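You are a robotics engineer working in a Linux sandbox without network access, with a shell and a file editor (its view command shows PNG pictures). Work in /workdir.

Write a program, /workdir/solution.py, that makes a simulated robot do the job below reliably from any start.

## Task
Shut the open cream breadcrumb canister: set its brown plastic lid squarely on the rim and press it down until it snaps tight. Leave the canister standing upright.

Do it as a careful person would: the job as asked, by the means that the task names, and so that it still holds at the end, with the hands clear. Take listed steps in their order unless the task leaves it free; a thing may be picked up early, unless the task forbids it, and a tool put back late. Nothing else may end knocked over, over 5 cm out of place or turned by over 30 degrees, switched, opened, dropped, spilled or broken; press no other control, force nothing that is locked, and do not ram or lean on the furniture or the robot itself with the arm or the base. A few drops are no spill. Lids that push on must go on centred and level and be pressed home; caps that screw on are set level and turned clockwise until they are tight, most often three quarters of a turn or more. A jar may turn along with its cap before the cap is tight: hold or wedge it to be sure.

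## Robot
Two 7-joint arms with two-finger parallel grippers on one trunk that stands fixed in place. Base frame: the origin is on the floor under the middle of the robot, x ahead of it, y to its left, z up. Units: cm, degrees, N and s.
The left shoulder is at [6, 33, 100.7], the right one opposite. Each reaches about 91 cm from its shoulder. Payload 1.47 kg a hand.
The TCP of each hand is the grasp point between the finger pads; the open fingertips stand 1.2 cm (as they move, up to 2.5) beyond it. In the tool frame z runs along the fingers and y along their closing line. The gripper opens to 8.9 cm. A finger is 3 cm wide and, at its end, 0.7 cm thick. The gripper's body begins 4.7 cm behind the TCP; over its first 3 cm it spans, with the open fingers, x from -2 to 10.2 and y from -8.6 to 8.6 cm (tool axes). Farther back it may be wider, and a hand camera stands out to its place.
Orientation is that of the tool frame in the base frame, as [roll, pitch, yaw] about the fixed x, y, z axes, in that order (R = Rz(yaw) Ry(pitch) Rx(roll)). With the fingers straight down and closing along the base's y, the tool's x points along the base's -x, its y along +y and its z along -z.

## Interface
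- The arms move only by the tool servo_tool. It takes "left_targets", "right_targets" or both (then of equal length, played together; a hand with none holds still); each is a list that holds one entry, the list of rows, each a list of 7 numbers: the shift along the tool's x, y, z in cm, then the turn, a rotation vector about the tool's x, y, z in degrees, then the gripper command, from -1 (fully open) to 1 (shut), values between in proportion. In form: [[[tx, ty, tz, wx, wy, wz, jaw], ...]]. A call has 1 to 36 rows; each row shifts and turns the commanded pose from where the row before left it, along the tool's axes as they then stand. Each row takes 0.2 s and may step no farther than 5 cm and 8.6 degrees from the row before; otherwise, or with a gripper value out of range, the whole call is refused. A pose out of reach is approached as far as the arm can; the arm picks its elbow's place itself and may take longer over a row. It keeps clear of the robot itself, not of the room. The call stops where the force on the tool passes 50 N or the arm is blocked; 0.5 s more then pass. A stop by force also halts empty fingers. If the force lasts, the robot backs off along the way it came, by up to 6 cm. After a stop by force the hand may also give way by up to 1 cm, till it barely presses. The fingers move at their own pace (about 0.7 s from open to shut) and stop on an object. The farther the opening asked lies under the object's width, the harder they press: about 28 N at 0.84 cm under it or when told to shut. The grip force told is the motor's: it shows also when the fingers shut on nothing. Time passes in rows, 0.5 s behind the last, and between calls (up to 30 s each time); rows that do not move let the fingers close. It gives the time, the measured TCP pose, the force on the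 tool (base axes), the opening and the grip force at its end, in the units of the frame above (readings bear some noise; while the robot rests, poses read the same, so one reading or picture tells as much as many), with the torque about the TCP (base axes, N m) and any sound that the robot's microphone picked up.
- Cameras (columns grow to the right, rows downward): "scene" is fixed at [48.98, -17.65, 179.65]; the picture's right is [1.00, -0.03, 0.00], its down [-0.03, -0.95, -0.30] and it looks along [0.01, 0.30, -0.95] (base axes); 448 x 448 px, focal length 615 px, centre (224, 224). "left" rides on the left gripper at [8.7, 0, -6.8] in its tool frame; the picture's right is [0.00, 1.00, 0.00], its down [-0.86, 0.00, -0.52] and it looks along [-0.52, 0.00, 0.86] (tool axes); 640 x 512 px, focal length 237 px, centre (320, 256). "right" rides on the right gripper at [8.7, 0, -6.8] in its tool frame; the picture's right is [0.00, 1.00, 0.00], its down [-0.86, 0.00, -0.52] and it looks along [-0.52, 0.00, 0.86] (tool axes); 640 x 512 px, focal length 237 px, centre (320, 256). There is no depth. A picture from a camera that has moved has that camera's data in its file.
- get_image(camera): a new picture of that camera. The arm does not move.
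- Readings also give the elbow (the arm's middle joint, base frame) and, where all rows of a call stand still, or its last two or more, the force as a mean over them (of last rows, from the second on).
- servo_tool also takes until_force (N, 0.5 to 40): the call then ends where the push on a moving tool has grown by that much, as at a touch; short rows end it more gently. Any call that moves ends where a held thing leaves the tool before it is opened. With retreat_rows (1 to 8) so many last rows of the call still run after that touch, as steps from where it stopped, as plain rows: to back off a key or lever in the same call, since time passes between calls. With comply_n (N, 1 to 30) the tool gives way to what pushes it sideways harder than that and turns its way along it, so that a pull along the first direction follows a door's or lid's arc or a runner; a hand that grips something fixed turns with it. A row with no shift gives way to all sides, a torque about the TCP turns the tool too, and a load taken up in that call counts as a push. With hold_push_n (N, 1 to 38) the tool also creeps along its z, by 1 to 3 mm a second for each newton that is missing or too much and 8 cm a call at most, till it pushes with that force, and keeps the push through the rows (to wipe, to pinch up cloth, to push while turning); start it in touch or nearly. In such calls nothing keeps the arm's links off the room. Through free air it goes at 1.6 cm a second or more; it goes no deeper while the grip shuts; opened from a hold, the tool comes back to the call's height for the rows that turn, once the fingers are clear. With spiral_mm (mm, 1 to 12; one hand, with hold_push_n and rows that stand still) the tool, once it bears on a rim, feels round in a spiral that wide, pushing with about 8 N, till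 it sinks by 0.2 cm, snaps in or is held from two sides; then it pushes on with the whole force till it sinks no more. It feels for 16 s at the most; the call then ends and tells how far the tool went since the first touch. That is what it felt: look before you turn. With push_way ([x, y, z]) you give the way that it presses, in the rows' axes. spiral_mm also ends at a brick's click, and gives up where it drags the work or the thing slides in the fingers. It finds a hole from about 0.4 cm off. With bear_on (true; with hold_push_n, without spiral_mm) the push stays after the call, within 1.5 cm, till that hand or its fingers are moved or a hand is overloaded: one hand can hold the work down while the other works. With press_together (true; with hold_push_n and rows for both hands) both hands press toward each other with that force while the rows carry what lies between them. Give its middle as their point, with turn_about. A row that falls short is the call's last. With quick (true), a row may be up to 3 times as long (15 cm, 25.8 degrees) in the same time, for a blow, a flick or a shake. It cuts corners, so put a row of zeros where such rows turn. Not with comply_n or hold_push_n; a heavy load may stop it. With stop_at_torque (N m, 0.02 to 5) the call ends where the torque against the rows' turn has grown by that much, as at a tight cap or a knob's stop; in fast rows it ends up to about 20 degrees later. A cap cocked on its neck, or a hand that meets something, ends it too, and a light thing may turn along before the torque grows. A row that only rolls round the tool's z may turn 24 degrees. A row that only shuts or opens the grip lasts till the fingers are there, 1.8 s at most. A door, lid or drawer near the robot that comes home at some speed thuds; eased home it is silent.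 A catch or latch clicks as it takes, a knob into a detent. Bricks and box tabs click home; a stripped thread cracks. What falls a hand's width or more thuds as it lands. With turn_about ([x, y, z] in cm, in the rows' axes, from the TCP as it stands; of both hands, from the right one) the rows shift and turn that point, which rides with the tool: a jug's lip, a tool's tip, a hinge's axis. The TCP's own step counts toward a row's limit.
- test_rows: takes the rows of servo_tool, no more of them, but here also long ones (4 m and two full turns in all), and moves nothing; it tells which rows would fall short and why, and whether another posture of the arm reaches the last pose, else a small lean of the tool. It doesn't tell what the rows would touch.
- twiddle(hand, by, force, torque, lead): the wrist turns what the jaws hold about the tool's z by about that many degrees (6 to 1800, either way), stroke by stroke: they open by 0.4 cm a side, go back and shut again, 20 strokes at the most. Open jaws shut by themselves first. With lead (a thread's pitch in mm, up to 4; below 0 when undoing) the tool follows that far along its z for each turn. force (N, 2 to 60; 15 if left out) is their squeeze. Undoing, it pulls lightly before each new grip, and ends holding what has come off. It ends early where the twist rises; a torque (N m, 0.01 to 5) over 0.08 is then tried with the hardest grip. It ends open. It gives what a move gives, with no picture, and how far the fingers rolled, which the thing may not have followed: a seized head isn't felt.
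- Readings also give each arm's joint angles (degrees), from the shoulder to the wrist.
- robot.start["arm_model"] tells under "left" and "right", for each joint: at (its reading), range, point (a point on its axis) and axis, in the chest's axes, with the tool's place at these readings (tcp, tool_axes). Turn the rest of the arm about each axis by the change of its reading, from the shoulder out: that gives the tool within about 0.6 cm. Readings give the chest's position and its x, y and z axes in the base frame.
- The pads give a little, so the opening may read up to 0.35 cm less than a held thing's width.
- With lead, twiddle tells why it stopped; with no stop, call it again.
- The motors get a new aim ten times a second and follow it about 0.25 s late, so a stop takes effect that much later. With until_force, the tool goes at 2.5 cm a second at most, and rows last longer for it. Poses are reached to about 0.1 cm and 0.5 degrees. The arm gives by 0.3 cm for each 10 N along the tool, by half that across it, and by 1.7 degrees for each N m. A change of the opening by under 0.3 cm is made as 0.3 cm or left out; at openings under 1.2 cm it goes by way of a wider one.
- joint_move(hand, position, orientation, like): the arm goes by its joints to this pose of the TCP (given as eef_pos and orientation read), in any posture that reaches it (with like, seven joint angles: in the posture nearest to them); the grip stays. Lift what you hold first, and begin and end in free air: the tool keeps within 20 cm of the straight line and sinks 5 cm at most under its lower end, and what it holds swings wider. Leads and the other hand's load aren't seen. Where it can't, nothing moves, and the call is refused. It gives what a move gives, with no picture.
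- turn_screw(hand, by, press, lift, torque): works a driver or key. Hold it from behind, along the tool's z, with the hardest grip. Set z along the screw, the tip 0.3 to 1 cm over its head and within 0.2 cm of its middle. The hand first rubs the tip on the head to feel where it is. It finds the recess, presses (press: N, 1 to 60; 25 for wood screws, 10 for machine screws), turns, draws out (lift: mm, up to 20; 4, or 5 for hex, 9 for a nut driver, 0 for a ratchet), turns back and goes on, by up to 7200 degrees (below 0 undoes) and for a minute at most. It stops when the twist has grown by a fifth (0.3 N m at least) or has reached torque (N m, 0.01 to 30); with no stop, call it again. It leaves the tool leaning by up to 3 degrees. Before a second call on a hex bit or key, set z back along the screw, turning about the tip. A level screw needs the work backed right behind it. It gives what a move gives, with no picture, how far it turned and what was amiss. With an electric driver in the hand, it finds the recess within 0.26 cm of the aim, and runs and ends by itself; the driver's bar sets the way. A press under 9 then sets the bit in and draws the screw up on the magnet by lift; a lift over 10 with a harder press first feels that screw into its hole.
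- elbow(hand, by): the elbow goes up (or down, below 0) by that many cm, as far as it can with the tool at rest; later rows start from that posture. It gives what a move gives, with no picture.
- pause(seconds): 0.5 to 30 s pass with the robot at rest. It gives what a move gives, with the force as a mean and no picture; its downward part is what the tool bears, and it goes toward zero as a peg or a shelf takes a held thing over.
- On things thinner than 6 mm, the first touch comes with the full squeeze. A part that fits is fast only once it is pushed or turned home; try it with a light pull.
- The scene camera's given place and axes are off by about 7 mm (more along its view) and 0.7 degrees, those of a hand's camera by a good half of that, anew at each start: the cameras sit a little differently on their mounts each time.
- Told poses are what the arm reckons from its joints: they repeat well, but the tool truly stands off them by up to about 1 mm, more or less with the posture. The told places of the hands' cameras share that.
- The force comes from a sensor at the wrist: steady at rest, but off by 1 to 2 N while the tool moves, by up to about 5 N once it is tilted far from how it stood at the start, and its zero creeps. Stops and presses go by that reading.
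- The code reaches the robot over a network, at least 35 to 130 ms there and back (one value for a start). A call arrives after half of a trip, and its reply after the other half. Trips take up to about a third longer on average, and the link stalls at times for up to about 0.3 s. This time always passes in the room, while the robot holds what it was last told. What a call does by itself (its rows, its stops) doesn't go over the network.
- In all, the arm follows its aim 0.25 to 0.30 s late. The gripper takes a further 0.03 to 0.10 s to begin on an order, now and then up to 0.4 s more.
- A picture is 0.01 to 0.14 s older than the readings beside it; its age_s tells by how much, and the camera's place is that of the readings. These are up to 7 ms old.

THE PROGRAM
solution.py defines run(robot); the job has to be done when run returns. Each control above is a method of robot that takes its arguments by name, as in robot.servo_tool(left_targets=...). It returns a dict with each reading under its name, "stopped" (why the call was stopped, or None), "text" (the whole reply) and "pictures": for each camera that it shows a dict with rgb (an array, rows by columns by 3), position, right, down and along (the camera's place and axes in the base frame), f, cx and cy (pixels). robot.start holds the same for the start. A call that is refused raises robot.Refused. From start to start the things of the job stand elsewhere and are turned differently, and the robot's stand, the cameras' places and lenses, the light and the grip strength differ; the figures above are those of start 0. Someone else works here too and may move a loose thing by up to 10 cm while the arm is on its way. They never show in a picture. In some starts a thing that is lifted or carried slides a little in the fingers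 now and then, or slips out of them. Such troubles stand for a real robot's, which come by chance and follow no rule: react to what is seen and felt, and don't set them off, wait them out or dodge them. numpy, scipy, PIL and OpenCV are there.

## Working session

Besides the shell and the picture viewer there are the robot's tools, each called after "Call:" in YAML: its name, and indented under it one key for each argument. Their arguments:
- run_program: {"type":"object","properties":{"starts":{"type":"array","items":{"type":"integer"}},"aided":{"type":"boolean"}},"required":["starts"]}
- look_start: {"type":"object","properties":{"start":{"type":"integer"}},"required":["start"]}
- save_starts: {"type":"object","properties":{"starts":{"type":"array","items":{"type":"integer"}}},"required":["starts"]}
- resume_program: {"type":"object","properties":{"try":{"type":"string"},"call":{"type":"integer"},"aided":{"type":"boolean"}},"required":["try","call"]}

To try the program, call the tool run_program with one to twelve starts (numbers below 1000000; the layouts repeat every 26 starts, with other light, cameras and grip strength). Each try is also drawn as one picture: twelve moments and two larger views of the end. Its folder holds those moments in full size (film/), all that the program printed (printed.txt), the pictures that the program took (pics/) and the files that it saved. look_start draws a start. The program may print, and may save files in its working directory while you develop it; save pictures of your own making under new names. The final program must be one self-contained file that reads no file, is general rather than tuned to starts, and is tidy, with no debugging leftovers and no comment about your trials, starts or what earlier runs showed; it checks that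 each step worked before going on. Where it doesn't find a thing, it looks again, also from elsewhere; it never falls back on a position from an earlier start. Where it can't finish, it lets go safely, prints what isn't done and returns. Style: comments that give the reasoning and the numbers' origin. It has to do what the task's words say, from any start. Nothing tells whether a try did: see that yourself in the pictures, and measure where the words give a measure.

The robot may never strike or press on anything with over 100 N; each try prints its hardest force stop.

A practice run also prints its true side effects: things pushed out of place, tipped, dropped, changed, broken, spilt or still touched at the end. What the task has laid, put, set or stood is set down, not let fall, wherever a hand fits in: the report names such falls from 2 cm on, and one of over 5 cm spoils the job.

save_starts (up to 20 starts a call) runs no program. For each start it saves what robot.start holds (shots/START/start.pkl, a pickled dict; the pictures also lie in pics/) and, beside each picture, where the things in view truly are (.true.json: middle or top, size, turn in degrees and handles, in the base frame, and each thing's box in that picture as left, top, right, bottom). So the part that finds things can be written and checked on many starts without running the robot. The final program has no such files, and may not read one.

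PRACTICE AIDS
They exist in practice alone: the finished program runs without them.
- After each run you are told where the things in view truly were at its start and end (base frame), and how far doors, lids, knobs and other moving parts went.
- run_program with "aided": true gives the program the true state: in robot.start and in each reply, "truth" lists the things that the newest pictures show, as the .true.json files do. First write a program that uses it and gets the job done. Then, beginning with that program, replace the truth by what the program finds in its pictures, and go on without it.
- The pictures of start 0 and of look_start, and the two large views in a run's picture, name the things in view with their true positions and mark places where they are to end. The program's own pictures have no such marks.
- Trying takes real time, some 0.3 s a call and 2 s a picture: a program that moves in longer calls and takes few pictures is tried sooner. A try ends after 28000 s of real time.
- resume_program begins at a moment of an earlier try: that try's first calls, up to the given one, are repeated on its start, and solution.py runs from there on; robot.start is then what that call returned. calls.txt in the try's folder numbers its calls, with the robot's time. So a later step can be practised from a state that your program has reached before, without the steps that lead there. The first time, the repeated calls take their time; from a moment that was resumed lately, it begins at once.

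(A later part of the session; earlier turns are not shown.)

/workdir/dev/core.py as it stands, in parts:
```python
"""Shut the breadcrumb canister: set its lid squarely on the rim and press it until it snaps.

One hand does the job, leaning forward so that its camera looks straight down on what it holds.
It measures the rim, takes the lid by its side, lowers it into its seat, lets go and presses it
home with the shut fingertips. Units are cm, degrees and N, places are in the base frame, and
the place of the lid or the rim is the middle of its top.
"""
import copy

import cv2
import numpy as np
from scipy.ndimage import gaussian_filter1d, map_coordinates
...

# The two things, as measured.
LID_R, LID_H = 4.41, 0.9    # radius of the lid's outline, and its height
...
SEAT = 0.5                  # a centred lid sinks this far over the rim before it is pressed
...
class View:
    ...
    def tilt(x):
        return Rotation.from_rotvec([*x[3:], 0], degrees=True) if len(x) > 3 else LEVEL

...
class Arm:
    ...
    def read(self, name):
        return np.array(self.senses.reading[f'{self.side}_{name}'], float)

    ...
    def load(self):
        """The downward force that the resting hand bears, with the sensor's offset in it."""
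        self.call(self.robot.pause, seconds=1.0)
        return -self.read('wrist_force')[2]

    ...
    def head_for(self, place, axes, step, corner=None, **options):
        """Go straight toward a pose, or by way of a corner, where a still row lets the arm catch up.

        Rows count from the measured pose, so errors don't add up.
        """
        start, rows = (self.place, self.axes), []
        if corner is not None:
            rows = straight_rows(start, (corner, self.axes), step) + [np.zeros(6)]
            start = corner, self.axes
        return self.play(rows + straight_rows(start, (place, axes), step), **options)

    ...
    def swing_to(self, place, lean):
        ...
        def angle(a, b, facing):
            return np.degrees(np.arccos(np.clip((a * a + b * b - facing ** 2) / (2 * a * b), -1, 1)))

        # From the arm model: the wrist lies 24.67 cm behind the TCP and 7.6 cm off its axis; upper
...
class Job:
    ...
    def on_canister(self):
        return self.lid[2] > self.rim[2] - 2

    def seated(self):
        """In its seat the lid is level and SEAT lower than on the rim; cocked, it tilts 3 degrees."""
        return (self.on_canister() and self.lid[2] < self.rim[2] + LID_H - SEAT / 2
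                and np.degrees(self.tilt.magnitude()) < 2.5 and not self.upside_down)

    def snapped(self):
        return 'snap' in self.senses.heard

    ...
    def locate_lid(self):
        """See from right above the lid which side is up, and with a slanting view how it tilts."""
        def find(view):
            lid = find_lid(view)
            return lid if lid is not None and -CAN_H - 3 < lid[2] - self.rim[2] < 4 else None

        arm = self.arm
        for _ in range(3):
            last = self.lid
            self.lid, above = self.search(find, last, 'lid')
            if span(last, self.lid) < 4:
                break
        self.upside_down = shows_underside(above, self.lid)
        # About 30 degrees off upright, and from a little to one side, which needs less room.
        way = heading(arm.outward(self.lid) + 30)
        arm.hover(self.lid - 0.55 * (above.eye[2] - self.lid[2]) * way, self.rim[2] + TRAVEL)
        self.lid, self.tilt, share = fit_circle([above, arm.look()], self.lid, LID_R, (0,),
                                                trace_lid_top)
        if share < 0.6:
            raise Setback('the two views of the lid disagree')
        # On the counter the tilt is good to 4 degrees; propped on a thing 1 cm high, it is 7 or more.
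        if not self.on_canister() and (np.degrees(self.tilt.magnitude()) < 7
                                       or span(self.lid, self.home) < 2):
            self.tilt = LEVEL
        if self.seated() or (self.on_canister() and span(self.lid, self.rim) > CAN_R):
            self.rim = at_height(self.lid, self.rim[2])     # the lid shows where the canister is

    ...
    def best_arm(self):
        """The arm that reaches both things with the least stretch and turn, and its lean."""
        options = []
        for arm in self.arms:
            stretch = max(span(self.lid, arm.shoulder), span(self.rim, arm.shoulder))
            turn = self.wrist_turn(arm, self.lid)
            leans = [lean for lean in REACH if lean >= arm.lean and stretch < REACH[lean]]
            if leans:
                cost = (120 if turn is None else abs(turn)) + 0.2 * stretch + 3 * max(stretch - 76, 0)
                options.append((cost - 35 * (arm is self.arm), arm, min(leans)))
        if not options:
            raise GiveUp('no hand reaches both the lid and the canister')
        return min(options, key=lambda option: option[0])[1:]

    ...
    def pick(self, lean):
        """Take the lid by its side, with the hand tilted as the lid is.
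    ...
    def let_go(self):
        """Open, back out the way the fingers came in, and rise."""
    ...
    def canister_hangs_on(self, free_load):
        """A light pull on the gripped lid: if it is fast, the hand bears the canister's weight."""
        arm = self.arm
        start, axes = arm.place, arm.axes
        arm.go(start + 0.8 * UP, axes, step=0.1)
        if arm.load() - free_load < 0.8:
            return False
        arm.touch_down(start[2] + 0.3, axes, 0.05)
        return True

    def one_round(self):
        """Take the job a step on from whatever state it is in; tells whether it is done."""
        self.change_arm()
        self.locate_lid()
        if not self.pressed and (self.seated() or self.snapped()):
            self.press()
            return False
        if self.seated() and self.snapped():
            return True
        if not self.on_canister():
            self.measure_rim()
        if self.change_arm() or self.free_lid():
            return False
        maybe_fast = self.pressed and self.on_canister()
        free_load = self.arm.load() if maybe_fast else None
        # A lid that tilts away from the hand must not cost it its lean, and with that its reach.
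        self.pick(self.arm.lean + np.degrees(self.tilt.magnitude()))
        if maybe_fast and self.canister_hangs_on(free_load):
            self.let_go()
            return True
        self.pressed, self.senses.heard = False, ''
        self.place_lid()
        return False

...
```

```bash
cd /workdir && python - <<'EOF'
s=open('dev/core.py').read()
def rep(a,b):
    global s
    assert s.count(a)==1,(s.count(a),a)
    s=s.replace(a,b)
old=s[:s.index("import copy")]
new='''"""Shut the breadcrumb canister: set its lid squarely on the rim and press it until it snaps.

One hand does the job, leaning forward so that its camera looks straight down on what it holds.
It measures the rim, takes the lid by its side, lowers it into its seat, lets go and presses it
home with the shut fingertips. The work goes in rounds that each begin with a look at the lid, so
a lid that has slipped, lies cocked or upside down, or was moved is simply taken up from there.

Units are cm, degrees and N, places are in the base frame, and the place of the lid or the rim is
the middle of its top.
"""
'''
s=s.replace(old,new)
rep("# The two things, as measured.","# The sizes of the two things, as a hand's camera measures them.")
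rep('''        """Go straight toward a pose, or by way of a corner, where a still row lets the arm catch up.
''','''        """Go straight toward a pose, or round a corner, where a still row lets the arm catch up.
''')
rep('''            return np.degrees(np.arccos(np.clip((a * a + b * b - facing ** 2) / (2 * a * b), -1, 1)))
''','''            cosine = (a * a + b * b - facing * facing) / (2 * a * b)
            return np.degrees(np.arccos(np.clip(cosine, -1, 1)))
''')
rep('''        """In its seat the lid is level and SEAT lower than on the rim; cocked, it tilts 3 degrees."""''','''        """In its seat the lid is level and SEAT lower; caught on the rim, it tilts by over 3°."""'''.replace('°',' degrees').replace("In its seat the lid is level and SEAT lower; caught on the rim, it tilts by over 3 degrees.","Seated, the lid is level and SEAT lower; caught on the rim, it tilts SEAT / its width."))
rep("# On the counter the tilt is good to 4 degrees; propped on a thing 1 cm high, it is 7 or more.","# From this far the tilt is good to 4 degrees; a prop only 1 cm high gives nearly 7.")
rep('''                cost = (120 if turn is None else abs(turn)) + 0.2 * stretch + 3 * max(stretch - 76, 0)
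                options.append((cost - 35 * (arm is self.arm), arm, min(leans)))
''','''                # In degrees of wrist turn: a nearly straight arm follows badly, and a change of
                # arms costs the camera's calibration.
                cost = 120 if turn is None else abs(turn)
                cost += 0.2 * stretch + 3 * max(stretch - 76, 0) + 35 * (arm is not self.arm)
                options.append((cost, arm, min(leans)))
''')
old=s[s.index("        maybe_fast = self.pressed"):s.index("        self.pressed, self.senses.heard = False, ''")]
new='''        free_load = self.arm.load() if self.on_canister() else None
        # A lid that tilts away from the hand must not cost it its lean, and with that its reach.
        self.pick(self.arm.lean + np.degrees(self.tilt.magnitude()))
        # If eye and ear don't both say that it is shut, a pull decides.
        maybe_fast = free_load is not None and (self.pressed or self.snapped())
        if maybe_fast and self.canister_hangs_on(free_load):
            self.let_go()
            return self.pressed
'''
s=s.replace(old,new)
rep('''        if arm.load() - free_load < 0.8:
''','''        if arm.load() - free_load < 0.7:    # the lid weighs about 0.15 N, the canister 1.2 N
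''')
open('dev/core.py','w').write(s)
EOF
awk 'length>100{print FILENAME": "FNR": "length}' dev/core.py; sed -n '/    def see_lid/,$p' dev/core.py
```

```text
    def see_lid(self, tolerance):
        """Measure the lid anew, at its known tilt; it has to be about where it is expected."""
        view = self.arm.look()
        lid = find_lid(view.untilted(self.lid, self.tilt), self.lid)
        if lid is None or span(lid, self.lid) > tolerance or abs(lid[2] - self.lid[2]) > 1.5:
            raise Setback('the lid is not where it should be')
        self.lid = self.lid + self.tilt.apply(lid - self.lid)
        return view

    # Choosing an arm and keeping it clear of the canister

    def clearance(self, place, yaw):
        """The room between the canister and a hand that holds the lid at a place beside it."""
        x, y, _ = span(self.rim, place) * heading(bearing(self.rim - place) - yaw)
        return -cv2.pointPolygonTest(HAND_PLAN, (float(x), float(y)), True) - CAN_R

    def wrist_turn(self, arm, *places):
        """The least turn from outward that keeps the hand clear at these places, or None."""
        low = [place for place in places if place[2] < self.rim[2] - 2]
        for turn in sorted(range(-90, 91, 5), key=abs):
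            if all(self.clearance(place, arm.outward(places[0]) + turn) > 0.8 for place in low):
                return turn
        return None

    def free_place(self):
        """The lid's first place, or beyond it so as to leave the hand room beside the canister."""
        away = heading(bearing(self.home - self.rim))
        return self.rim + max(span(self.home, self.rim), 15) * away - (CAN_H - LID_H) * UP

    def furthest(self, way, limit):
        """How far the lid can be carried along a way while it and the hand stay 1.5 cm clear."""
        for distance in np.arange(0, limit, 0.5):
            place = self.lid + (distance + 0.5) * way
            if min(self.clearance(place, self.arm.outward(place)),
                   span(place, self.rim) - LID_R - CAN_R) < 1.5:
                return distance
        return limit

    def best_arm(self):
        """The arm that reaches both things with the least stretch and turn, and its lean."""
        options = []
        for arm in self.arms:
            stretch = max(span(self.lid, arm.shoulder), span(self.rim, arm.shoulder))
            turn = self.wrist_turn(arm, self.lid)
            leans = [lean for lean in REACH if lean >= arm.lean and stretch < REACH[lean]]
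            if leans:
                # In degrees of wrist turn: a nearly straight arm follows badly, and a change of
                # arms costs the camera's calibration.
                cost = 120 if turn is None else abs(turn)
                cost += 0.2 * stretch + 3 * max(stretch - 76, 0) + 35 * (arm is not self.arm)
                options.append((cost, arm, min(leans)))
        if not options:
            raise GiveUp('no hand reaches both the lid and the canister')
        return min(options, key=lambda option: option[0])[1:]

    def come_over_lid(self):
        """By the joints, high over both things, as such a move may sink by 5 cm."""
        arm, z = self.arm, self.rim[2] + 13
        arm.rise(z)
        arm.swing_to(at_height(self.lid - 6 * heading(arm.outward(self.lid)), z), arm.lean)

    def change_arm(self):
        """Bring the best arm over the counter, unless it is there; tells whether it had to."""
        arm, lean = self.best_arm()
        if (arm, lean) == (self.arm, arm.lean):
            return False
        for other in self.arms:
            if other is not arm:
                other.park()
        arm.lean = lean
        self.arm, self.rim_sightings, arm.height_doubt = arm, [], 1.3
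        self.come_over_lid()
        return True

    # Taking and leaving the lid

    def feel_counter(self, view, axes):
        """Touch the counter behind the lid; its height completes the camera's mount."""
        arm = self.arm
        lid_over_tcp = LID_H - low_corner(self.grip_lean, TIP_OPEN)[1]
        if not arm.touch_down(self.lid[2] - lid_over_tcp - arm.height_doubt, axes, 0.12):
            raise Setback('the fingers found no counter behind the lid')
        top = arm.place[2] + lid_over_tcp
        if top > self.lid[2] + arm.height_doubt:
            raise Setback('the fingers touched something higher than the counter')
        mount, _ = fit_mount(self.rim_sightings, (view, self.lid, top))
        rim_view, rim = self.rim_sightings[-1]
        self.rim = self.rim + rim_view.remounted(rim, mount) - rim_view.remounted(rim, arm.mount)
        self.lid = at_height(view.remounted(self.lid, mount), top)
        arm.mount = mount

    def pick(self, lean):
        """Take the lid by its side, with the hand tilted as the lid is.

        The lid is as wide as the open jaws, so they cannot come down over it. They slide in
        from behind, just above its lower edge, until they are nearly at its widest, and squeeze.
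        """
        arm = self.arm
        self.grip_lean = lean
        yaw = arm.outward(self.lid) + self.wrist_turn(arm, self.lid)
        axes = self.tilt.as_matrix() @ tool_axes(yaw, lean)
        corner_ahead, corner_below = low_corner(lean, TIP_OPEN)
        gap = 0.15                  # the tips come 0.06 cm lower as they close on the lid
        # The pads meet the lid's top edge 0.45 cm short of its middle, where it is 8.85 cm wide.
        lead = corner_ahead + (LID_H - gap) / np.tan(np.radians(lean)) + 0.45

        def grip_place(back=0.0):
            offset = (corner_below + gap - LID_H) * UP - (lead + back) * heading(yaw)
            return self.lid + self.tilt.apply(offset)

        arm.go(at_height(grip_place(3), self.rim[2] + TRAVEL), axes)
        # The canister tips at half a newton, which no guard would feel: look before going down.
        rim = find_rim(arm.look(), self.rim[2])
        if rim is not None and span(rim, self.rim) > 1.5 and not self.on_canister():
            raise Setback('the canister has been moved')
        arm.go(grip_place(3) + 2.5 * UP, axes, guarded=True)
        view = self.see_lid(1.0)
        self.missed_at = self.lid
        if not self.on_canister():
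            self.feel_counter(view, axes)
        arm.go(grip_place(2.5), axes, step=0.5, within=0.1, guarded=self.on_canister())
        arm.go(grip_place(), axes, step=0.3, within=0.1, guarded=True)
        self.see_lid(0.7)
        # Well under the lid's width for the full squeeze, but not shut: the tips would grow
        # by 1.2 cm into the counter if the lid got away.
        arm.set_opening(7.6)
        if arm.read('width') < 8.45:
            raise Setback('the grip on the lid is too shallow')
        self.held = arm.axes.T @ (self.lid - arm.place)
        self.see_held()
        self.tilt, self.missed_at, arm.height_doubt = LEVEL, None, 0.4

    def check_grip(self):
        arm = self.arm
        self.lid = arm.place + arm.axes @ self.held
        if arm.read('width') < HELD_WIDTH:
            raise Setback('the lid has slipped out of the fingers')

    def see_held(self):
        """Check that the lid is still held, and see where, as it may slide in the fingers."""
        self.check_grip()
        view = self.see_lid(1.5)
        self.held = self.arm.axes.T @ (self.lid - self.arm.place)
        return view

    def holding(self, lid):
        """The hand's pose that holds the lid level at a place."""
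        axes = tool_axes(self.arm.outward(lid), self.grip_lean)
        return lid - axes @ self.held, axes

    def let_go(self):
        """Open, back out the way the fingers came in, and rise."""
        arm = self.arm
        if self.held is not None:
            self.lid, self.held = arm.place + arm.axes @ self.held, None
        arm.set_opening(OPENING)
        behind = arm.place - 3 * heading(bearing(arm.axes[:, 2])) + 0.3 * UP
        if arm.place[2] < self.rim[2] + 4:
            arm.head_for(behind, arm.axes, 0.3, until_force=GUARD)
        arm.rise(self.rim[2] + TRAVEL)

    def clear_hand(self):
        """After a setback: lay a held lid on the counter, and lift the open hand clear."""
        arm = self.arm
        if arm is None:
            return
        if self.held is not None and arm.read('width') > HELD_WIDTH:
            self.check_grip()
            place, yaw = arm.place + 0.5 * UP, bearing(arm.axes[:, 2])
            if self.on_canister():
                arm.rise(self.rim[2] + BESIDE)
                place = at_height(self.free_place(), arm.place[2])
                yaw = arm.outward(place) + (self.wrist_turn(arm, self.free_place()) or 0)
            axes = tool_axes(yaw, self.grip_lean)
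            arm.go(place, axes)
            arm.touch_down(self.rim[2] - CAN_H + LID_H, axes, 0.3)
        self.let_go()

    # Setting the lid on

    def canister_unmoved(self):
        """Whether the scene camera, which is good to 2 cm, shows it where it was measured."""
        rim = find_rim(self.scene(), self.rim[2])
        return rim is not None and span(rim, self.rim) < 2.5

    def carry(self):
        """Bring the lid over the rim, and keep it no higher than it must be, in case it slips.

        It stays a finger's width over the counter as far as the canister, and goes up and across
        in one move.
        """
        arm = self.arm
        if not self.on_canister():
            way = heading(bearing(self.rim - self.lid))
            distance = self.furthest(way, span(self.rim, self.lid))
            if distance > 2:
                place, axes = self.holding(self.lid + distance * way + 2 * UP)
                arm.head_for(place, axes, 1.5, corner=arm.place + 2 * UP)
                self.check_grip()
        place, axes = self.holding(self.rim + (LID_H + HOVER) * UP)
        arm.head_for(place, axes, 3.5, corner=at_height(arm.place, place[2] + 0.4))
        self.check_grip()

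    def check_rim(self):
        """With the lid in hand, see from beside the canister where it now stands."""
        arm = self.arm
        for _ in range(4):
            arm.rise(self.rim[2] + BESIDE)
            if span(self.rim, arm.shoulder) > REACH[arm.lean]:
                raise Setback('the canister stands too far for this hand')
            arm.go(self.stand_off(), tool_axes(arm.outward(self.stand_off()), self.grip_lean))
            rim = find_rim(self.see_held(), self.rim[2])
            if rim is None:
                rim = self.search_rim(self.stand_off())
            shift = span(rim, self.rim)
            # From the side the rim is measured to about 0.05 cm, from above to half of that.
            if shift > 0.1:
                self.rim = at_height(rim, self.rim[2])
            if shift < 0.5:
                arm.go(*self.holding(self.rim + (LID_H + HOVER + 0.4) * UP))
                return
        raise Setback('the canister does not stay in one place')

    def try_seat(self, offset):
        """Centre the lid just over the rim and lower it; tells whether it sank into its seat."""
        arm = self.arm
        arm.rise(self.rim[2] + 3)
        gap = 0.4
        over = self.rim + offset + (LID_H + gap) * UP
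        for _ in range(4):
            arm.go(*self.holding(over), step=0.3, within=0.1, guarded=True)
            self.see_held()
            if span(self.lid, over) < 0.04:
                break
        # Slowly, as the stop comes 0.25 s late and the grip is slight.
        touched = arm.touch_down(arm.place[2] - gap - SEAT - 0.5, self.holding(over)[1], 0.05)
        self.check_grip()
        return self.snapped() or (touched and self.seated())

    def place_lid(self):
        """Set the held lid into its seat. Where that fails or has failed, the rim is seen anew."""
        centred = np.zeros(3)
        straight_on = not self.set_on_before and (self.on_canister() or self.canister_unmoved())
        if straight_on:
            self.carry()
        if not (straight_on and self.try_seat(centred)):
            self.check_rim()
            # The skirt has 0.13 cm of play on each side; six tries 0.2 cm round cover twice that.
            if not any(self.try_seat(offset) for offset in [centred, *ring(centred, 0.2, 6)]):
                raise Setback('the lid does not sink into its seat')
        self.set_on_before = True
        self.let_go()

    # Righting a lid that has fallen badly

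    def fingertips_on_lid(self, spot, yaw):
        """Set the shut fingertips' lowest edge on a spot of the lid's top."""
        arm = self.arm
        axes = tool_axes(yaw, arm.lean)
        corner_ahead, corner_below = low_corner(arm.lean, TIP_SHUT)
        contact = spot - corner_ahead * heading(yaw) + corner_below * UP
        arm.go(at_height(contact, self.rim[2] + TRAVEL), axes)
        arm.set_opening(0)
        arm.go(contact + 1.5 * UP, axes, guarded=True)
        if not arm.touch_down(contact[2] - LID_H - 0.4, axes, 0.1):
            raise Setback('the lid was not under the fingers')

    def drag(self, wish):
        """Slide the lid up to 6 cm over the counter, as nearly along `wish` as there is room."""
        arm = self.arm
        for swerve in sorted(range(-90, 91, 30), key=abs):
            way = heading(bearing(wish) + swerve)
            shift = min(6, np.linalg.norm(level(wish))) * way
            spot = self.lid + self.tilt.apply(2.3 * way)    # pulled by its front, it follows
            turn = self.wrist_turn(arm, spot, spot + shift)
            if turn is not None and span(self.lid + shift / 4, self.rim) > min(
                    span(self.lid, self.rim), LID_R + CAN_R + 4):
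                break
        else:
            raise GiveUp('the lid lies where no hand gets at it')
        self.fingertips_on_lid(spot, arm.outward(spot) + turn)
        arm.head_for(arm.place + shift, arm.axes, 0.3, hold_push_n=4,
                     push_way=(arm.axes.T @ -UP).tolist())
        self.lid, self.missed_at = self.lid + shift, None
        arm.rise(self.rim[2] + TRAVEL)
        arm.set_opening(OPENING)

    def turn_over(self):
        """Bring an upturned lid on edge, a little past upright, and let it tip over.

        Rolling a leaning hand half round turns the lid by the sum of its leans before and after:
        60 and 50 degrees, at which the lid's edge is still lower than the hand's camera.
        """
        arm = self.arm
        self.pick(60)
        yaw = bearing(arm.axes[:, 2])
        # It tips back toward the hand, so it is let go ahead of where it lay; and with its edge
        # 1.5 cm up, to clear the fingertips, or it would tip into the open jaws and stick there.
        stand = self.lid + self.furthest(heading(yaw), 3) * heading(yaw) + (LID_R + 0.5) * UP
        # The camera swings round on the side away from the canister.
        roll = np.copysign(160, (self.rim - self.lid) @ heading(yaw + 90))
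        axes = tool_axes(yaw, 50, roll)
        place = stand - axes @ self.held
        arm.head_for(place + 1.5 * UP, tool_axes(yaw, 50), 2.0,
                     corner=at_height(arm.place, place[2] + 1.5))
        self.check_grip()
        arm.play([np.r_[np.zeros(5), roll / 12]] * 12)
        self.check_grip()
        arm.go(place, axes)
        self.held = None
        arm.set_opening(OPENING)
        arm.call(self.robot.pause, seconds=1.0)
        self.come_over_lid()

    def free_lid(self):
        """Drag or turn a lid that cannot be taken as it lies; tells whether it had to."""
        if self.on_canister():
            return False
        turn = self.wrist_turn(self.arm, self.lid)
        cramped = turn is None or abs(turn) > (15 if self.upside_down else 45)
        missed = self.missed_at is not None and span(self.missed_at, self.lid) < 2.5
        if self.tilt is not LEVEL:      # it leans on something: downhill is away from that
            self.drag(6 * heading(bearing(self.tilt.apply(UP))))
        elif (cramped or missed) and span(self.free_place(), self.lid) > 1.5:
            self.drag(self.free_place() - self.lid)
        elif turn is None:
            self.drag(self.lid - self.rim)
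        elif self.upside_down:
            self.turn_over()
        else:
            return False
        return True

    # Pressing it home

    def press(self):
        """Press the middle of the seated lid with the shut fingertips until it snaps."""
        arm = self.arm
        self.fingertips_on_lid(self.lid, arm.outward(self.lid))
        for force in (25, 35):      # push fits take 30 N at most, and the sensor may be 5 N off
            arm.play([np.zeros(6)] * 6, hold_push_n=force, push_way=(arm.axes.T @ -UP).tolist())
            if self.snapped():
                break
        self.pressed = True
        arm.rise(self.rim[2] + TRAVEL)
        arm.set_opening(OPENING)

    def canister_hangs_on(self, free_load):
        """A light pull on the gripped lid: if it is fast, the hand bears the canister's weight."""
        arm = self.arm
        start, axes = arm.place, arm.axes
        arm.go(start + 0.8 * UP, axes, step=0.1)
        if arm.load() - free_load < 0.7:    # the lid weighs about 0.15 N, the canister 1.2 N
            return False
        arm.touch_down(start[2] + 0.3, axes, 0.05)
        return True

    def one_round(self):
        """Take the job a step on from whatever state it is in; tells whether it is done."""
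        self.change_arm()
        self.locate_lid()
        if not self.pressed and (self.seated() or self.snapped()):
            self.press()
            return False
        if self.seated() and self.snapped():
            return True
        if not self.on_canister():
            self.measure_rim()
        if self.change_arm() or self.free_lid():
            return False
        free_load = self.arm.load() if self.on_canister() else None
        # A lid that tilts away from the hand must not cost it its lean, and with that its reach.
        self.pick(self.arm.lean + np.degrees(self.tilt.magnitude()))
        # If eye and ear don't both say that it is shut, a pull decides.
        maybe_fast = free_load is not None and (self.pressed or self.snapped())
        if maybe_fast and self.canister_hangs_on(free_load):
            self.let_go()
            return self.pressed
        self.pressed, self.senses.heard = False, ''
        self.place_lid()
        return False

    def do(self):
        self.survey()
        troubled = False
        for _ in range(ROUNDS):
            try:
                if troubled:
                    self.clear_hand()
                troubled = False
                if self.one_round():
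                    return
            except Setback as setback:
                print(f'Starting over, as {setback}.')
                troubled = True
        raise GiveUp(f'the lid was not snapped tight in {ROUNDS} rounds')


def run(robot):
    job = Job(robot)
    try:
        job.do()
        print('Done: the lid is snapped tight and the canister stands upright.')
    except (GiveUp, Setback) as reason:
        print(f'Not done: the canister is not shut, as {reason}.')
    try:
        job.clear_hand()
        if job.arm is not None:
            job.arm.park()
    except Setback as reason:
        print(f'The hand could not be drawn back, as {reason}.')
```

```bash
cd /workdir; ls; ls dev; wc -l dev/core.py; sed -n 1,330p dev/core.py
```

```text
dev
pics
runs
shots
solution.py
start0
tmp
core.py
core_v1.py
core_v2.py
e1.py
e2.py
e3.py
e4.py
e5.py
e6.py
e7.py
e8.py
ev.py
hook.py
lib0.py
lib1.py
lp.py
m.png
sm.py
sm2.py
t1.py
t2.py
t3.py
t4.py
t5.py
t6.py
t7.py
t8.py
t9.py
v1.py
v2.py
x1.py
x10.py
x11.py
x2.py
x3.py
x4.py
x5.py
x6.py
x7.py
x8.py
x9.py
1048 dev/core.py
"""Shut the breadcrumb canister: set its lid squarely on the rim and press it until it snaps.

One hand does the job, leaning forward so that its camera looks straight down on what it holds.
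It measures the rim, takes the lid by its side, lowers it into its seat, lets go and presses it
home with the shut fingertips. The work goes in rounds that each begin with a look at the lid, so
a lid that has slipped, lies cocked or upside down, or was moved is simply taken up from there.

Units are cm, degrees and N, places are in the base frame, and the place of the lid or the rim is
the middle of its top.
"""
import copy

import cv2
import numpy as np
from scipy.ndimage import gaussian_filter1d, map_coordinates
from scipy.optimize import least_squares
from scipy.signal import fftconvolve
from scipy.spatial.transform import Rotation

UP = np.array([0.0, 0.0, 1.0])
LEVEL = Rotation.identity()

# The sizes of the two things, as a hand's camera measures them.
LID_R, LID_H = 4.41, 0.9    # radius of the lid's outline, and its height
CAN_R, CAN_H = 4.2, 12.0    # the canister's outer radius, and its height
RIM_R = 4.1                 # middle of the bright line that its 0.2 cm wall shows from above
SEAT = 0.5                  # a centred lid sinks this far over the rim before it is pressed

# The robot, from its description and its arm model.
SHOULDER = {'left': np.array([6.0, 33.0, 100.7]), 'right': np.array([6.0, -33.0, 100.7])}
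OPENING = 8.88
FINGER_HALF_WIDTH = 1.5
TIP_OPEN, TIP_SHUT = 1.29, 2.49     # how far the fingertips stand beyond the TCP
# Half the outline of the leaning hand below the rim's height, as (ahead of, beside) the lid that it
# takes: camera, fingers, linkage, and the forearm, which is cranked sideways behind the wrist.
HALF_PLAN = [(3.2, 3.5), (1, 5.5), (-2.5, 8.6), (-13, 8.6), (-19, 11), (-38, 11)]
HAND_PLAN = np.float32(HALF_PLAN + [(x, -y) for x, y in reversed(HALF_PLAN)])

# How far from its shoulder an arm works over the rim, by the hand's lean from straight down. At 45
# degrees the camera is right above a held lid, so that lean is taken wherever it reaches.
REACH = {45.0: 84.0, 57.0: 88.5}
HELD_WIDTH = 8.15   # the jaws read about 8.65 cm on the lid; below this they have lost it

TRAVEL = 6.0        # TCP over the rim in transit: 3 cm are left under the fingers or a held lid
BESIDE = 4.5        # the same for a close look at the rim, with half of that room
HOVER = 1.0         # a carried lid passes this far over the rim, so that a slip is no real fall
GUARD = 8.0         # force that ends a move near things; the sensor is off by 2 N while moving
ROUNDS = 30         # a slip, a missed seat, a moved thing or turning the lid each take a round


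class Setback(Exception):
    """A step did not work; the job goes on from a fresh look."""


class GiveUp(Exception):
    """The job cannot be finished."""


# ------------------------------------------------------------------------------------ geometry

def level(v):
    """The horizontal part of a vector."""
    return np.array([v[0], v[1], 0.0])


def span(a, b):
    """Horizontal distance between two places."""
    return float(np.linalg.norm(level(a - b)))


def bearing(v):
    return float(np.degrees(np.arctan2(v[1], v[0])))


def heading(yaw):
    return np.array([np.cos(np.radians(yaw)), np.sin(np.radians(yaw)), 0.0])


def at_height(place, z):
    return np.array([place[0], place[1], z])


def ring(centre, radius, n=120):
    return centre + radius * np.array([heading(yaw) for yaw in np.arange(n) * 360 / n])


def tool_axes(yaw, lean, roll=0.0):
    """Fingers leaning from straight down toward `yaw`, closing level, with the camera on top."""
    return Rotation.from_euler('ZYZ', [yaw, 180 - lean, 180 + roll], degrees=True).as_matrix()


def straight_rows(start, end, step):
    """Rows from one pose (place, axes) to another, of at most `step` cm and 6 degrees each."""
    shift = end[0] - start[0]
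    turn = Rotation.from_matrix(start[1].T @ end[1]).as_rotvec(degrees=True)
    n = int(max(np.linalg.norm(shift) / step, np.linalg.norm(turn) / 6)) + 1
    frames = [start[1] @ Rotation.from_rotvec(turn * k / n, degrees=True).as_matrix()
              for k in range(n)]
    return [np.r_[frame.T @ shift, turn] / n for frame in frames]


def low_corner(lean, tip):
    """The lowest edge of the leaning fingers, as (ahead of, below) the TCP."""
    s, c = np.sin(np.radians(lean)), np.cos(np.radians(lean))
    return tip * s - FINGER_HALF_WIDTH * c, tip * c + FINGER_HALF_WIDTH * s


# -------------------------------------------------------------------------------------- vision

class View:
    """A picture with its camera; `mount` corrects the told camera by a shift and a turn."""

    def __init__(self, picture, mount=np.zeros(6)):
        rgb = picture['rgb'].astype(np.float32)
        # Most of the room is grey, so the median hue is the camera's colour cast.
        sample = rgb.reshape(-1, 3)[::7]
        self.rgb = rgb / np.median((sample + 1) / (sample.mean(1, keepdims=True) + 1), axis=0)
        self.size = np.array(rgb.shape[1::-1])
        self.f = picture['f']
        self.middle = np.array([picture['cx'], picture['cy']]) - 0.5
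        self.told_eye = np.array(picture['position'], float)
        self.told_axes = np.column_stack([picture[k] for k in ('right', 'down', 'along')])
        self.eye, self.axes = self.mounted(mount)

    def mounted(self, mount):
        turn = Rotation.from_rotvec(mount[3:], degrees=True).as_matrix()
        return self.told_eye + self.told_axes @ mount[:3], self.told_axes @ turn

    def remounted(self, place, mount):
        """Where a place measured in this view lies if the camera is mounted otherwise."""
        eye, axes = self.mounted(mount)
        return eye + axes @ np.linalg.solve(self.axes, place - self.eye)

    def untilted(self, centre, tilt):
        """This view of a world turned about `centre`, in which a thing with that tilt is level."""
        view, back = copy.copy(self), tilt.as_matrix().T
        view.eye, view.axes = centre + back @ (self.eye - centre), back @ self.axes
        return view

    def project(self, points):
        local = (points - self.eye) @ self.axes
        return self.middle + self.f * local[..., :2] / np.maximum(local[..., 2:], 1e-3)

    def on_plane(self, pixels, z):
        """Where the pixels' rays meet the level plane at height z."""
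        xy = (pixels - self.middle) / self.f
        rays = np.column_stack([xy, np.ones(len(xy))]) @ self.axes.T
        return self.eye + rays * (z - self.eye[2]) / np.minimum(rays[:, 2:], -1e-3)

    def colour(self, centre, *radii):
        """The median colour on level circles round a place."""
        pixels = self.project(np.vstack([ring(centre, radius, 36) for radius in radii]))
        u, v = np.clip(np.round(pixels), 0, self.size - 1).astype(int).T
        return np.median(self.rgb[v, u], axis=0)

    def hue(self, centre):
        """log(red / green) and log(green / blue) inside a circle of the things' size."""
        return -np.diff(np.log(self.colour(centre, 1.5, 2.5, 3.3) + 6))

    def trace(self, image, outline, reach, detector):
        """The pixels where `detector` answers best, within `reach` px across an outline."""
        pixels = self.project(outline)
        along = np.roll(pixels, -1, 0) - np.roll(pixels, 1, 0)
        along /= np.linalg.norm(along, axis=1, keepdims=True) + 1e-9
        across = along[:, ::-1] * [1, -1]
        across *= np.sign(np.sum(across * (pixels - pixels.mean(0))))
        steps = np.arange(-reach - 4, reach + 4.1, 0.25)     # 4 px more for the filters' ends
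        lines = pixels[:, None] + steps[:, None] * across[:, None]
        profiles = np.mean([map_coordinates(image, (lines + k * along[:, None]).T[::-1], order=1,
                                            mode='nearest').T for k in (-1.5, 0, 1.5)], axis=0)
        answer = detector(profiles)[:, 16:-16]
        best = answer.argmax(1)
        found = lines[np.arange(len(lines)), best + 16]
        good = (answer.max(1) > 1) & (best > 0) & (best < answer.shape[1] - 1)
        return found[good & np.all((found > 2) & (found < self.size - 3), axis=1)]


def fit_circle(views, centre, radius, depths, trace):
    """Fit a circle of known radius; its apparent size gives its height.

    In one view it is taken as level; with more, its tilt is fitted too. `depths` are the heights
    under the top at which the thing adds to its outline. Returns the middle, the tilt and the
    share of the outline that was found within 0.8 px.
    """
    def tilt(x):
        return Rotation.from_rotvec([*x[3:], 0], degrees=True) if len(x) > 3 else LEVEL

    def levelled(x):
        return [view.untilted(x[:3], tilt(x)) for view in views] if len(x) > 3 else views

    def misfit(x, traces, scales):
        misses = []
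        for view, pixels, scale in zip(levelled(x), traces, scales):
            radii = [np.linalg.norm(view.on_plane(pixels, x[2] - depth)[:, :2] - x[:2], axis=1)
                     for depth in depths]
            misses.append((np.min(radii, axis=0) - radius) * scale)
        return np.concatenate(misses)

    x = centre if len(views) == 1 else np.r_[centre, 0, 0]
    # The outline is sought in ever narrower bands, given as shares of the radius.
    for band in (0.16, 0.08, 0.04, 0.0) if len(views) == 1 else (0.16, 0.16, 0.08, 0.04, 0.0):
        distances = np.array([(x[:3] - view.eye) @ view.axes[:, 2] for view in views])
        if distances.min() < 5:
            return centre, LEVEL, 0.0
        scales = [view.f / distance for view, distance in zip(views, distances)]
        reach = max(2, round(band * radius * max(scales)))
        traces = [trace(view, x[:3], reach) for view in levelled(x)]
        if min(map(len, traces)) < 30:
            return centre, LEVEL, 0.0
        for soft in (reach / 3, 0.5):
            x = least_squares(misfit, x, args=(traces, scales), loss='cauchy', f_scale=soft).x
    return x[:3], tilt(x), np.sum(np.abs(misfit(x, traces, scales)) < 0.8) / 120 / len(views)


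def brown_blobs(view):
    """Rough places of the lid, were it one of the reddish brown patches in the picture."""
    r, g, b = np.moveaxis(np.log(cv2.GaussianBlur(view.rgb, (0, 0), 1.2) + 6), -1, 0)
    brown = (r - g) - 0.4 * np.abs(g - b)       # lid 0.25 to 0.45; floor, tray, crumbs below 0.15
    thinnest = cv2.getStructuringElement(cv2.MORPH_ELLIPSE, (13, 13))   # drops the label's bands
    for threshold in (0.2, 0.1, 0.3):
        mask = cv2.morphologyEx(np.uint8(brown > threshold), cv2.MORPH_OPEN, thinnest)
        for contour in cv2.findContours(mask, cv2.RETR_EXTERNAL, cv2.CHAIN_APPROX_NONE)[0]:
            if cv2.contourArea(contour) > 400:
                # A level circle stays a circle on any level plane; only its size changes.
                flat = view.on_plane(contour[:, 0].astype(float), view.eye[2] - 100) - view.eye
                (x, y), radius = cv2.minEnclosingCircle(np.float32(flat[:, :2]))
                yield view.eye + np.array([x, y, -100]) * LID_R / radius


def trace_lid(view, top, reach):
    """The lid's outline: where the picture ceases to be reddish."""
    outline = ring(top, LID_R)
    # Where the lid's side faces the camera, the outline is its lower edge.
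    outline[np.sum((outline - top) * (view.eye - outline), axis=1) > 0, 2] -= LID_H
    return view.trace(view.rgb[..., 0] - view.rgb[..., 1], outline, reach,
                      lambda profiles: -3 * gaussian_filter1d(profiles, 4, order=1))


def trace_lid_top(view, top, reach):
    """The part of that outline where the lid's side is hidden, and so the top edge for certain."""
    pixels = trace_lid(view, top, reach)
    points = view.on_plane(pixels, top[2])
    return pixels[np.sum((points - top) * (view.eye - points), axis=1) < 0]


def find_lid(view, guess=None):
    """The place of the lid, taken as level, or None."""
    best, best_share = None, 0.62
    for rough in ([] if guess is None else [guess]) + list(brown_blobs(view)):
        top, _, share = fit_circle([view], rough, LID_R, (0, LID_H / 2, LID_H), trace_lid)
        red, yellow = view.hue(top)
        # The lid's red is 0.3 to 0.55; tomato red lies above 0.75.
        if share > best_share and max(0.15, 0.8 * yellow) < red < 0.7:
            best, best_share = top, share
        if best_share > 0.9:
            break
    return best


def shows_underside(view, lid):
    """The lid's top is evenly lit; inside its skirt it is a quarter darker than 1 cm farther in."""
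    return view.colour(lid, 3.8, 3.95).sum() < 0.88 * view.colour(lid, 2.6, 2.9).sum()


def round_edges(view, cream, z):
    """Rough places of the rim: where edges close a circle of its size near height z."""
    cell = 0.12
    corners = view.on_plane(view.size * np.array([(0, 0), (0, 1), (1, 0), (1, 1.0)]), z)[:, :2]
    sight = 1.6 * (view.eye[2] - z) + CAN_R     # beyond 58 degrees a circle is too flat to use
    low = np.maximum(corners.min(0), view.eye[:2] - sight)
    high = np.minimum(corners.max(0), view.eye[:2] + sight)
    if np.any(high - low < 2 * CAN_R):
        return
    x, y = np.meshgrid(np.arange(low[0], high[0], cell), np.arange(low[1], high[1], cell))
    pixels = np.float32(view.project(np.dstack([x, y, np.full_like(x, z)])))
    plan = cv2.remap(cream, pixels, None, cv2.INTER_LINEAR, borderMode=cv2.BORDER_REPLICATE)
    dy, dx = np.gradient(cv2.GaussianBlur(plan, (0, 0), 1.0))
    # Squaring the gradient drops its sign, so the score is 1 if all edges on the circle run along
    # it, whatever lies behind them, and near 0 on the speckled counter.
    edges = (dx + 1j * dy) ** 2 / (dx ** 2 + dy ** 2 + 1.5 ** 2)
    grid = np.arange(-45, 46) * cell
    offset = grid + 1j * grid[:, None]
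    sizes = (0.86, 0.93, 1.0, 1.07, 1.14)       # the height may be some cm off
    scores = []
    for size in sizes:
        band = np.exp(-0.5 * ((np.abs(offset) - size * RIM_R) / 0.18) ** 2)
        kernel = band * np.exp(-2j * np.angle(offset)) / band.sum()
        scores.append(fftconvolve(edges, kernel, mode='same').real)
    scores = np.array(scores)
    for _ in range(5):
        k, i, j = np.unravel_index(scores.argmax(), scores.shape)
        if scores[k, i, j] < 0.3:
            return
        yield view.eye + (np.array([x[i, j], y[i, j], z]) - view.eye) / sizes[k]
        scores[:, np.hypot(x - x[i, j], y - y[i, j]) < 2.5] = 0


def find_rim(view, z):
    """The place of the open canister's rim, which is expected near height z, or None."""
    if view.eye[2] < z + 8:
        return None
    r, g, b = np.moveaxis(view.rgb, -1, 0)
    bright = (r + g - b) / 2

    def trace(view, top, reach):
        return view.trace(bright, ring(top, RIM_R), reach,
                          lambda p: gaussian_filter1d(p, 2.5) - gaussian_filter1d(p, 6))

    for rough in round_edges(view, bright - 0.3 * b, z):
        top, _, share = fit_circle([view], rough, RIM_R, (0,), trace)
        red, yellow = view.hue(top)
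        # Inner wall and crumbs are yellowish (0.25 to 0.45) with little red, unlike the lid.
        if share > 0.55 and abs(top[2] - z) < 5 and yellow > max(0.1, 1.2 * red):
            return top
    return None


def fit_mount(rim_sightings, lid_touch=None):
    """How the hand's camera sits on its mount, from several views of the rim.

    Only the right mount puts the rim in one place in all views. They leave the shift along the
    fingers open; a sighting of the lid with its height as found by touch settles that.
    Returns the mount and the largest disagreement that is left between the views.
    """
    def misses(x):
        return np.array([view.remounted(rim, x[:6]) - x[6:] for view, rim in rim_sightings])

    def errors(x):
        # Each term is divided by its spread: the mount is off by about 0.4 cm and 0.4 degrees,
        # and a circle's size tells its height less well than its outline tells its middle.
```

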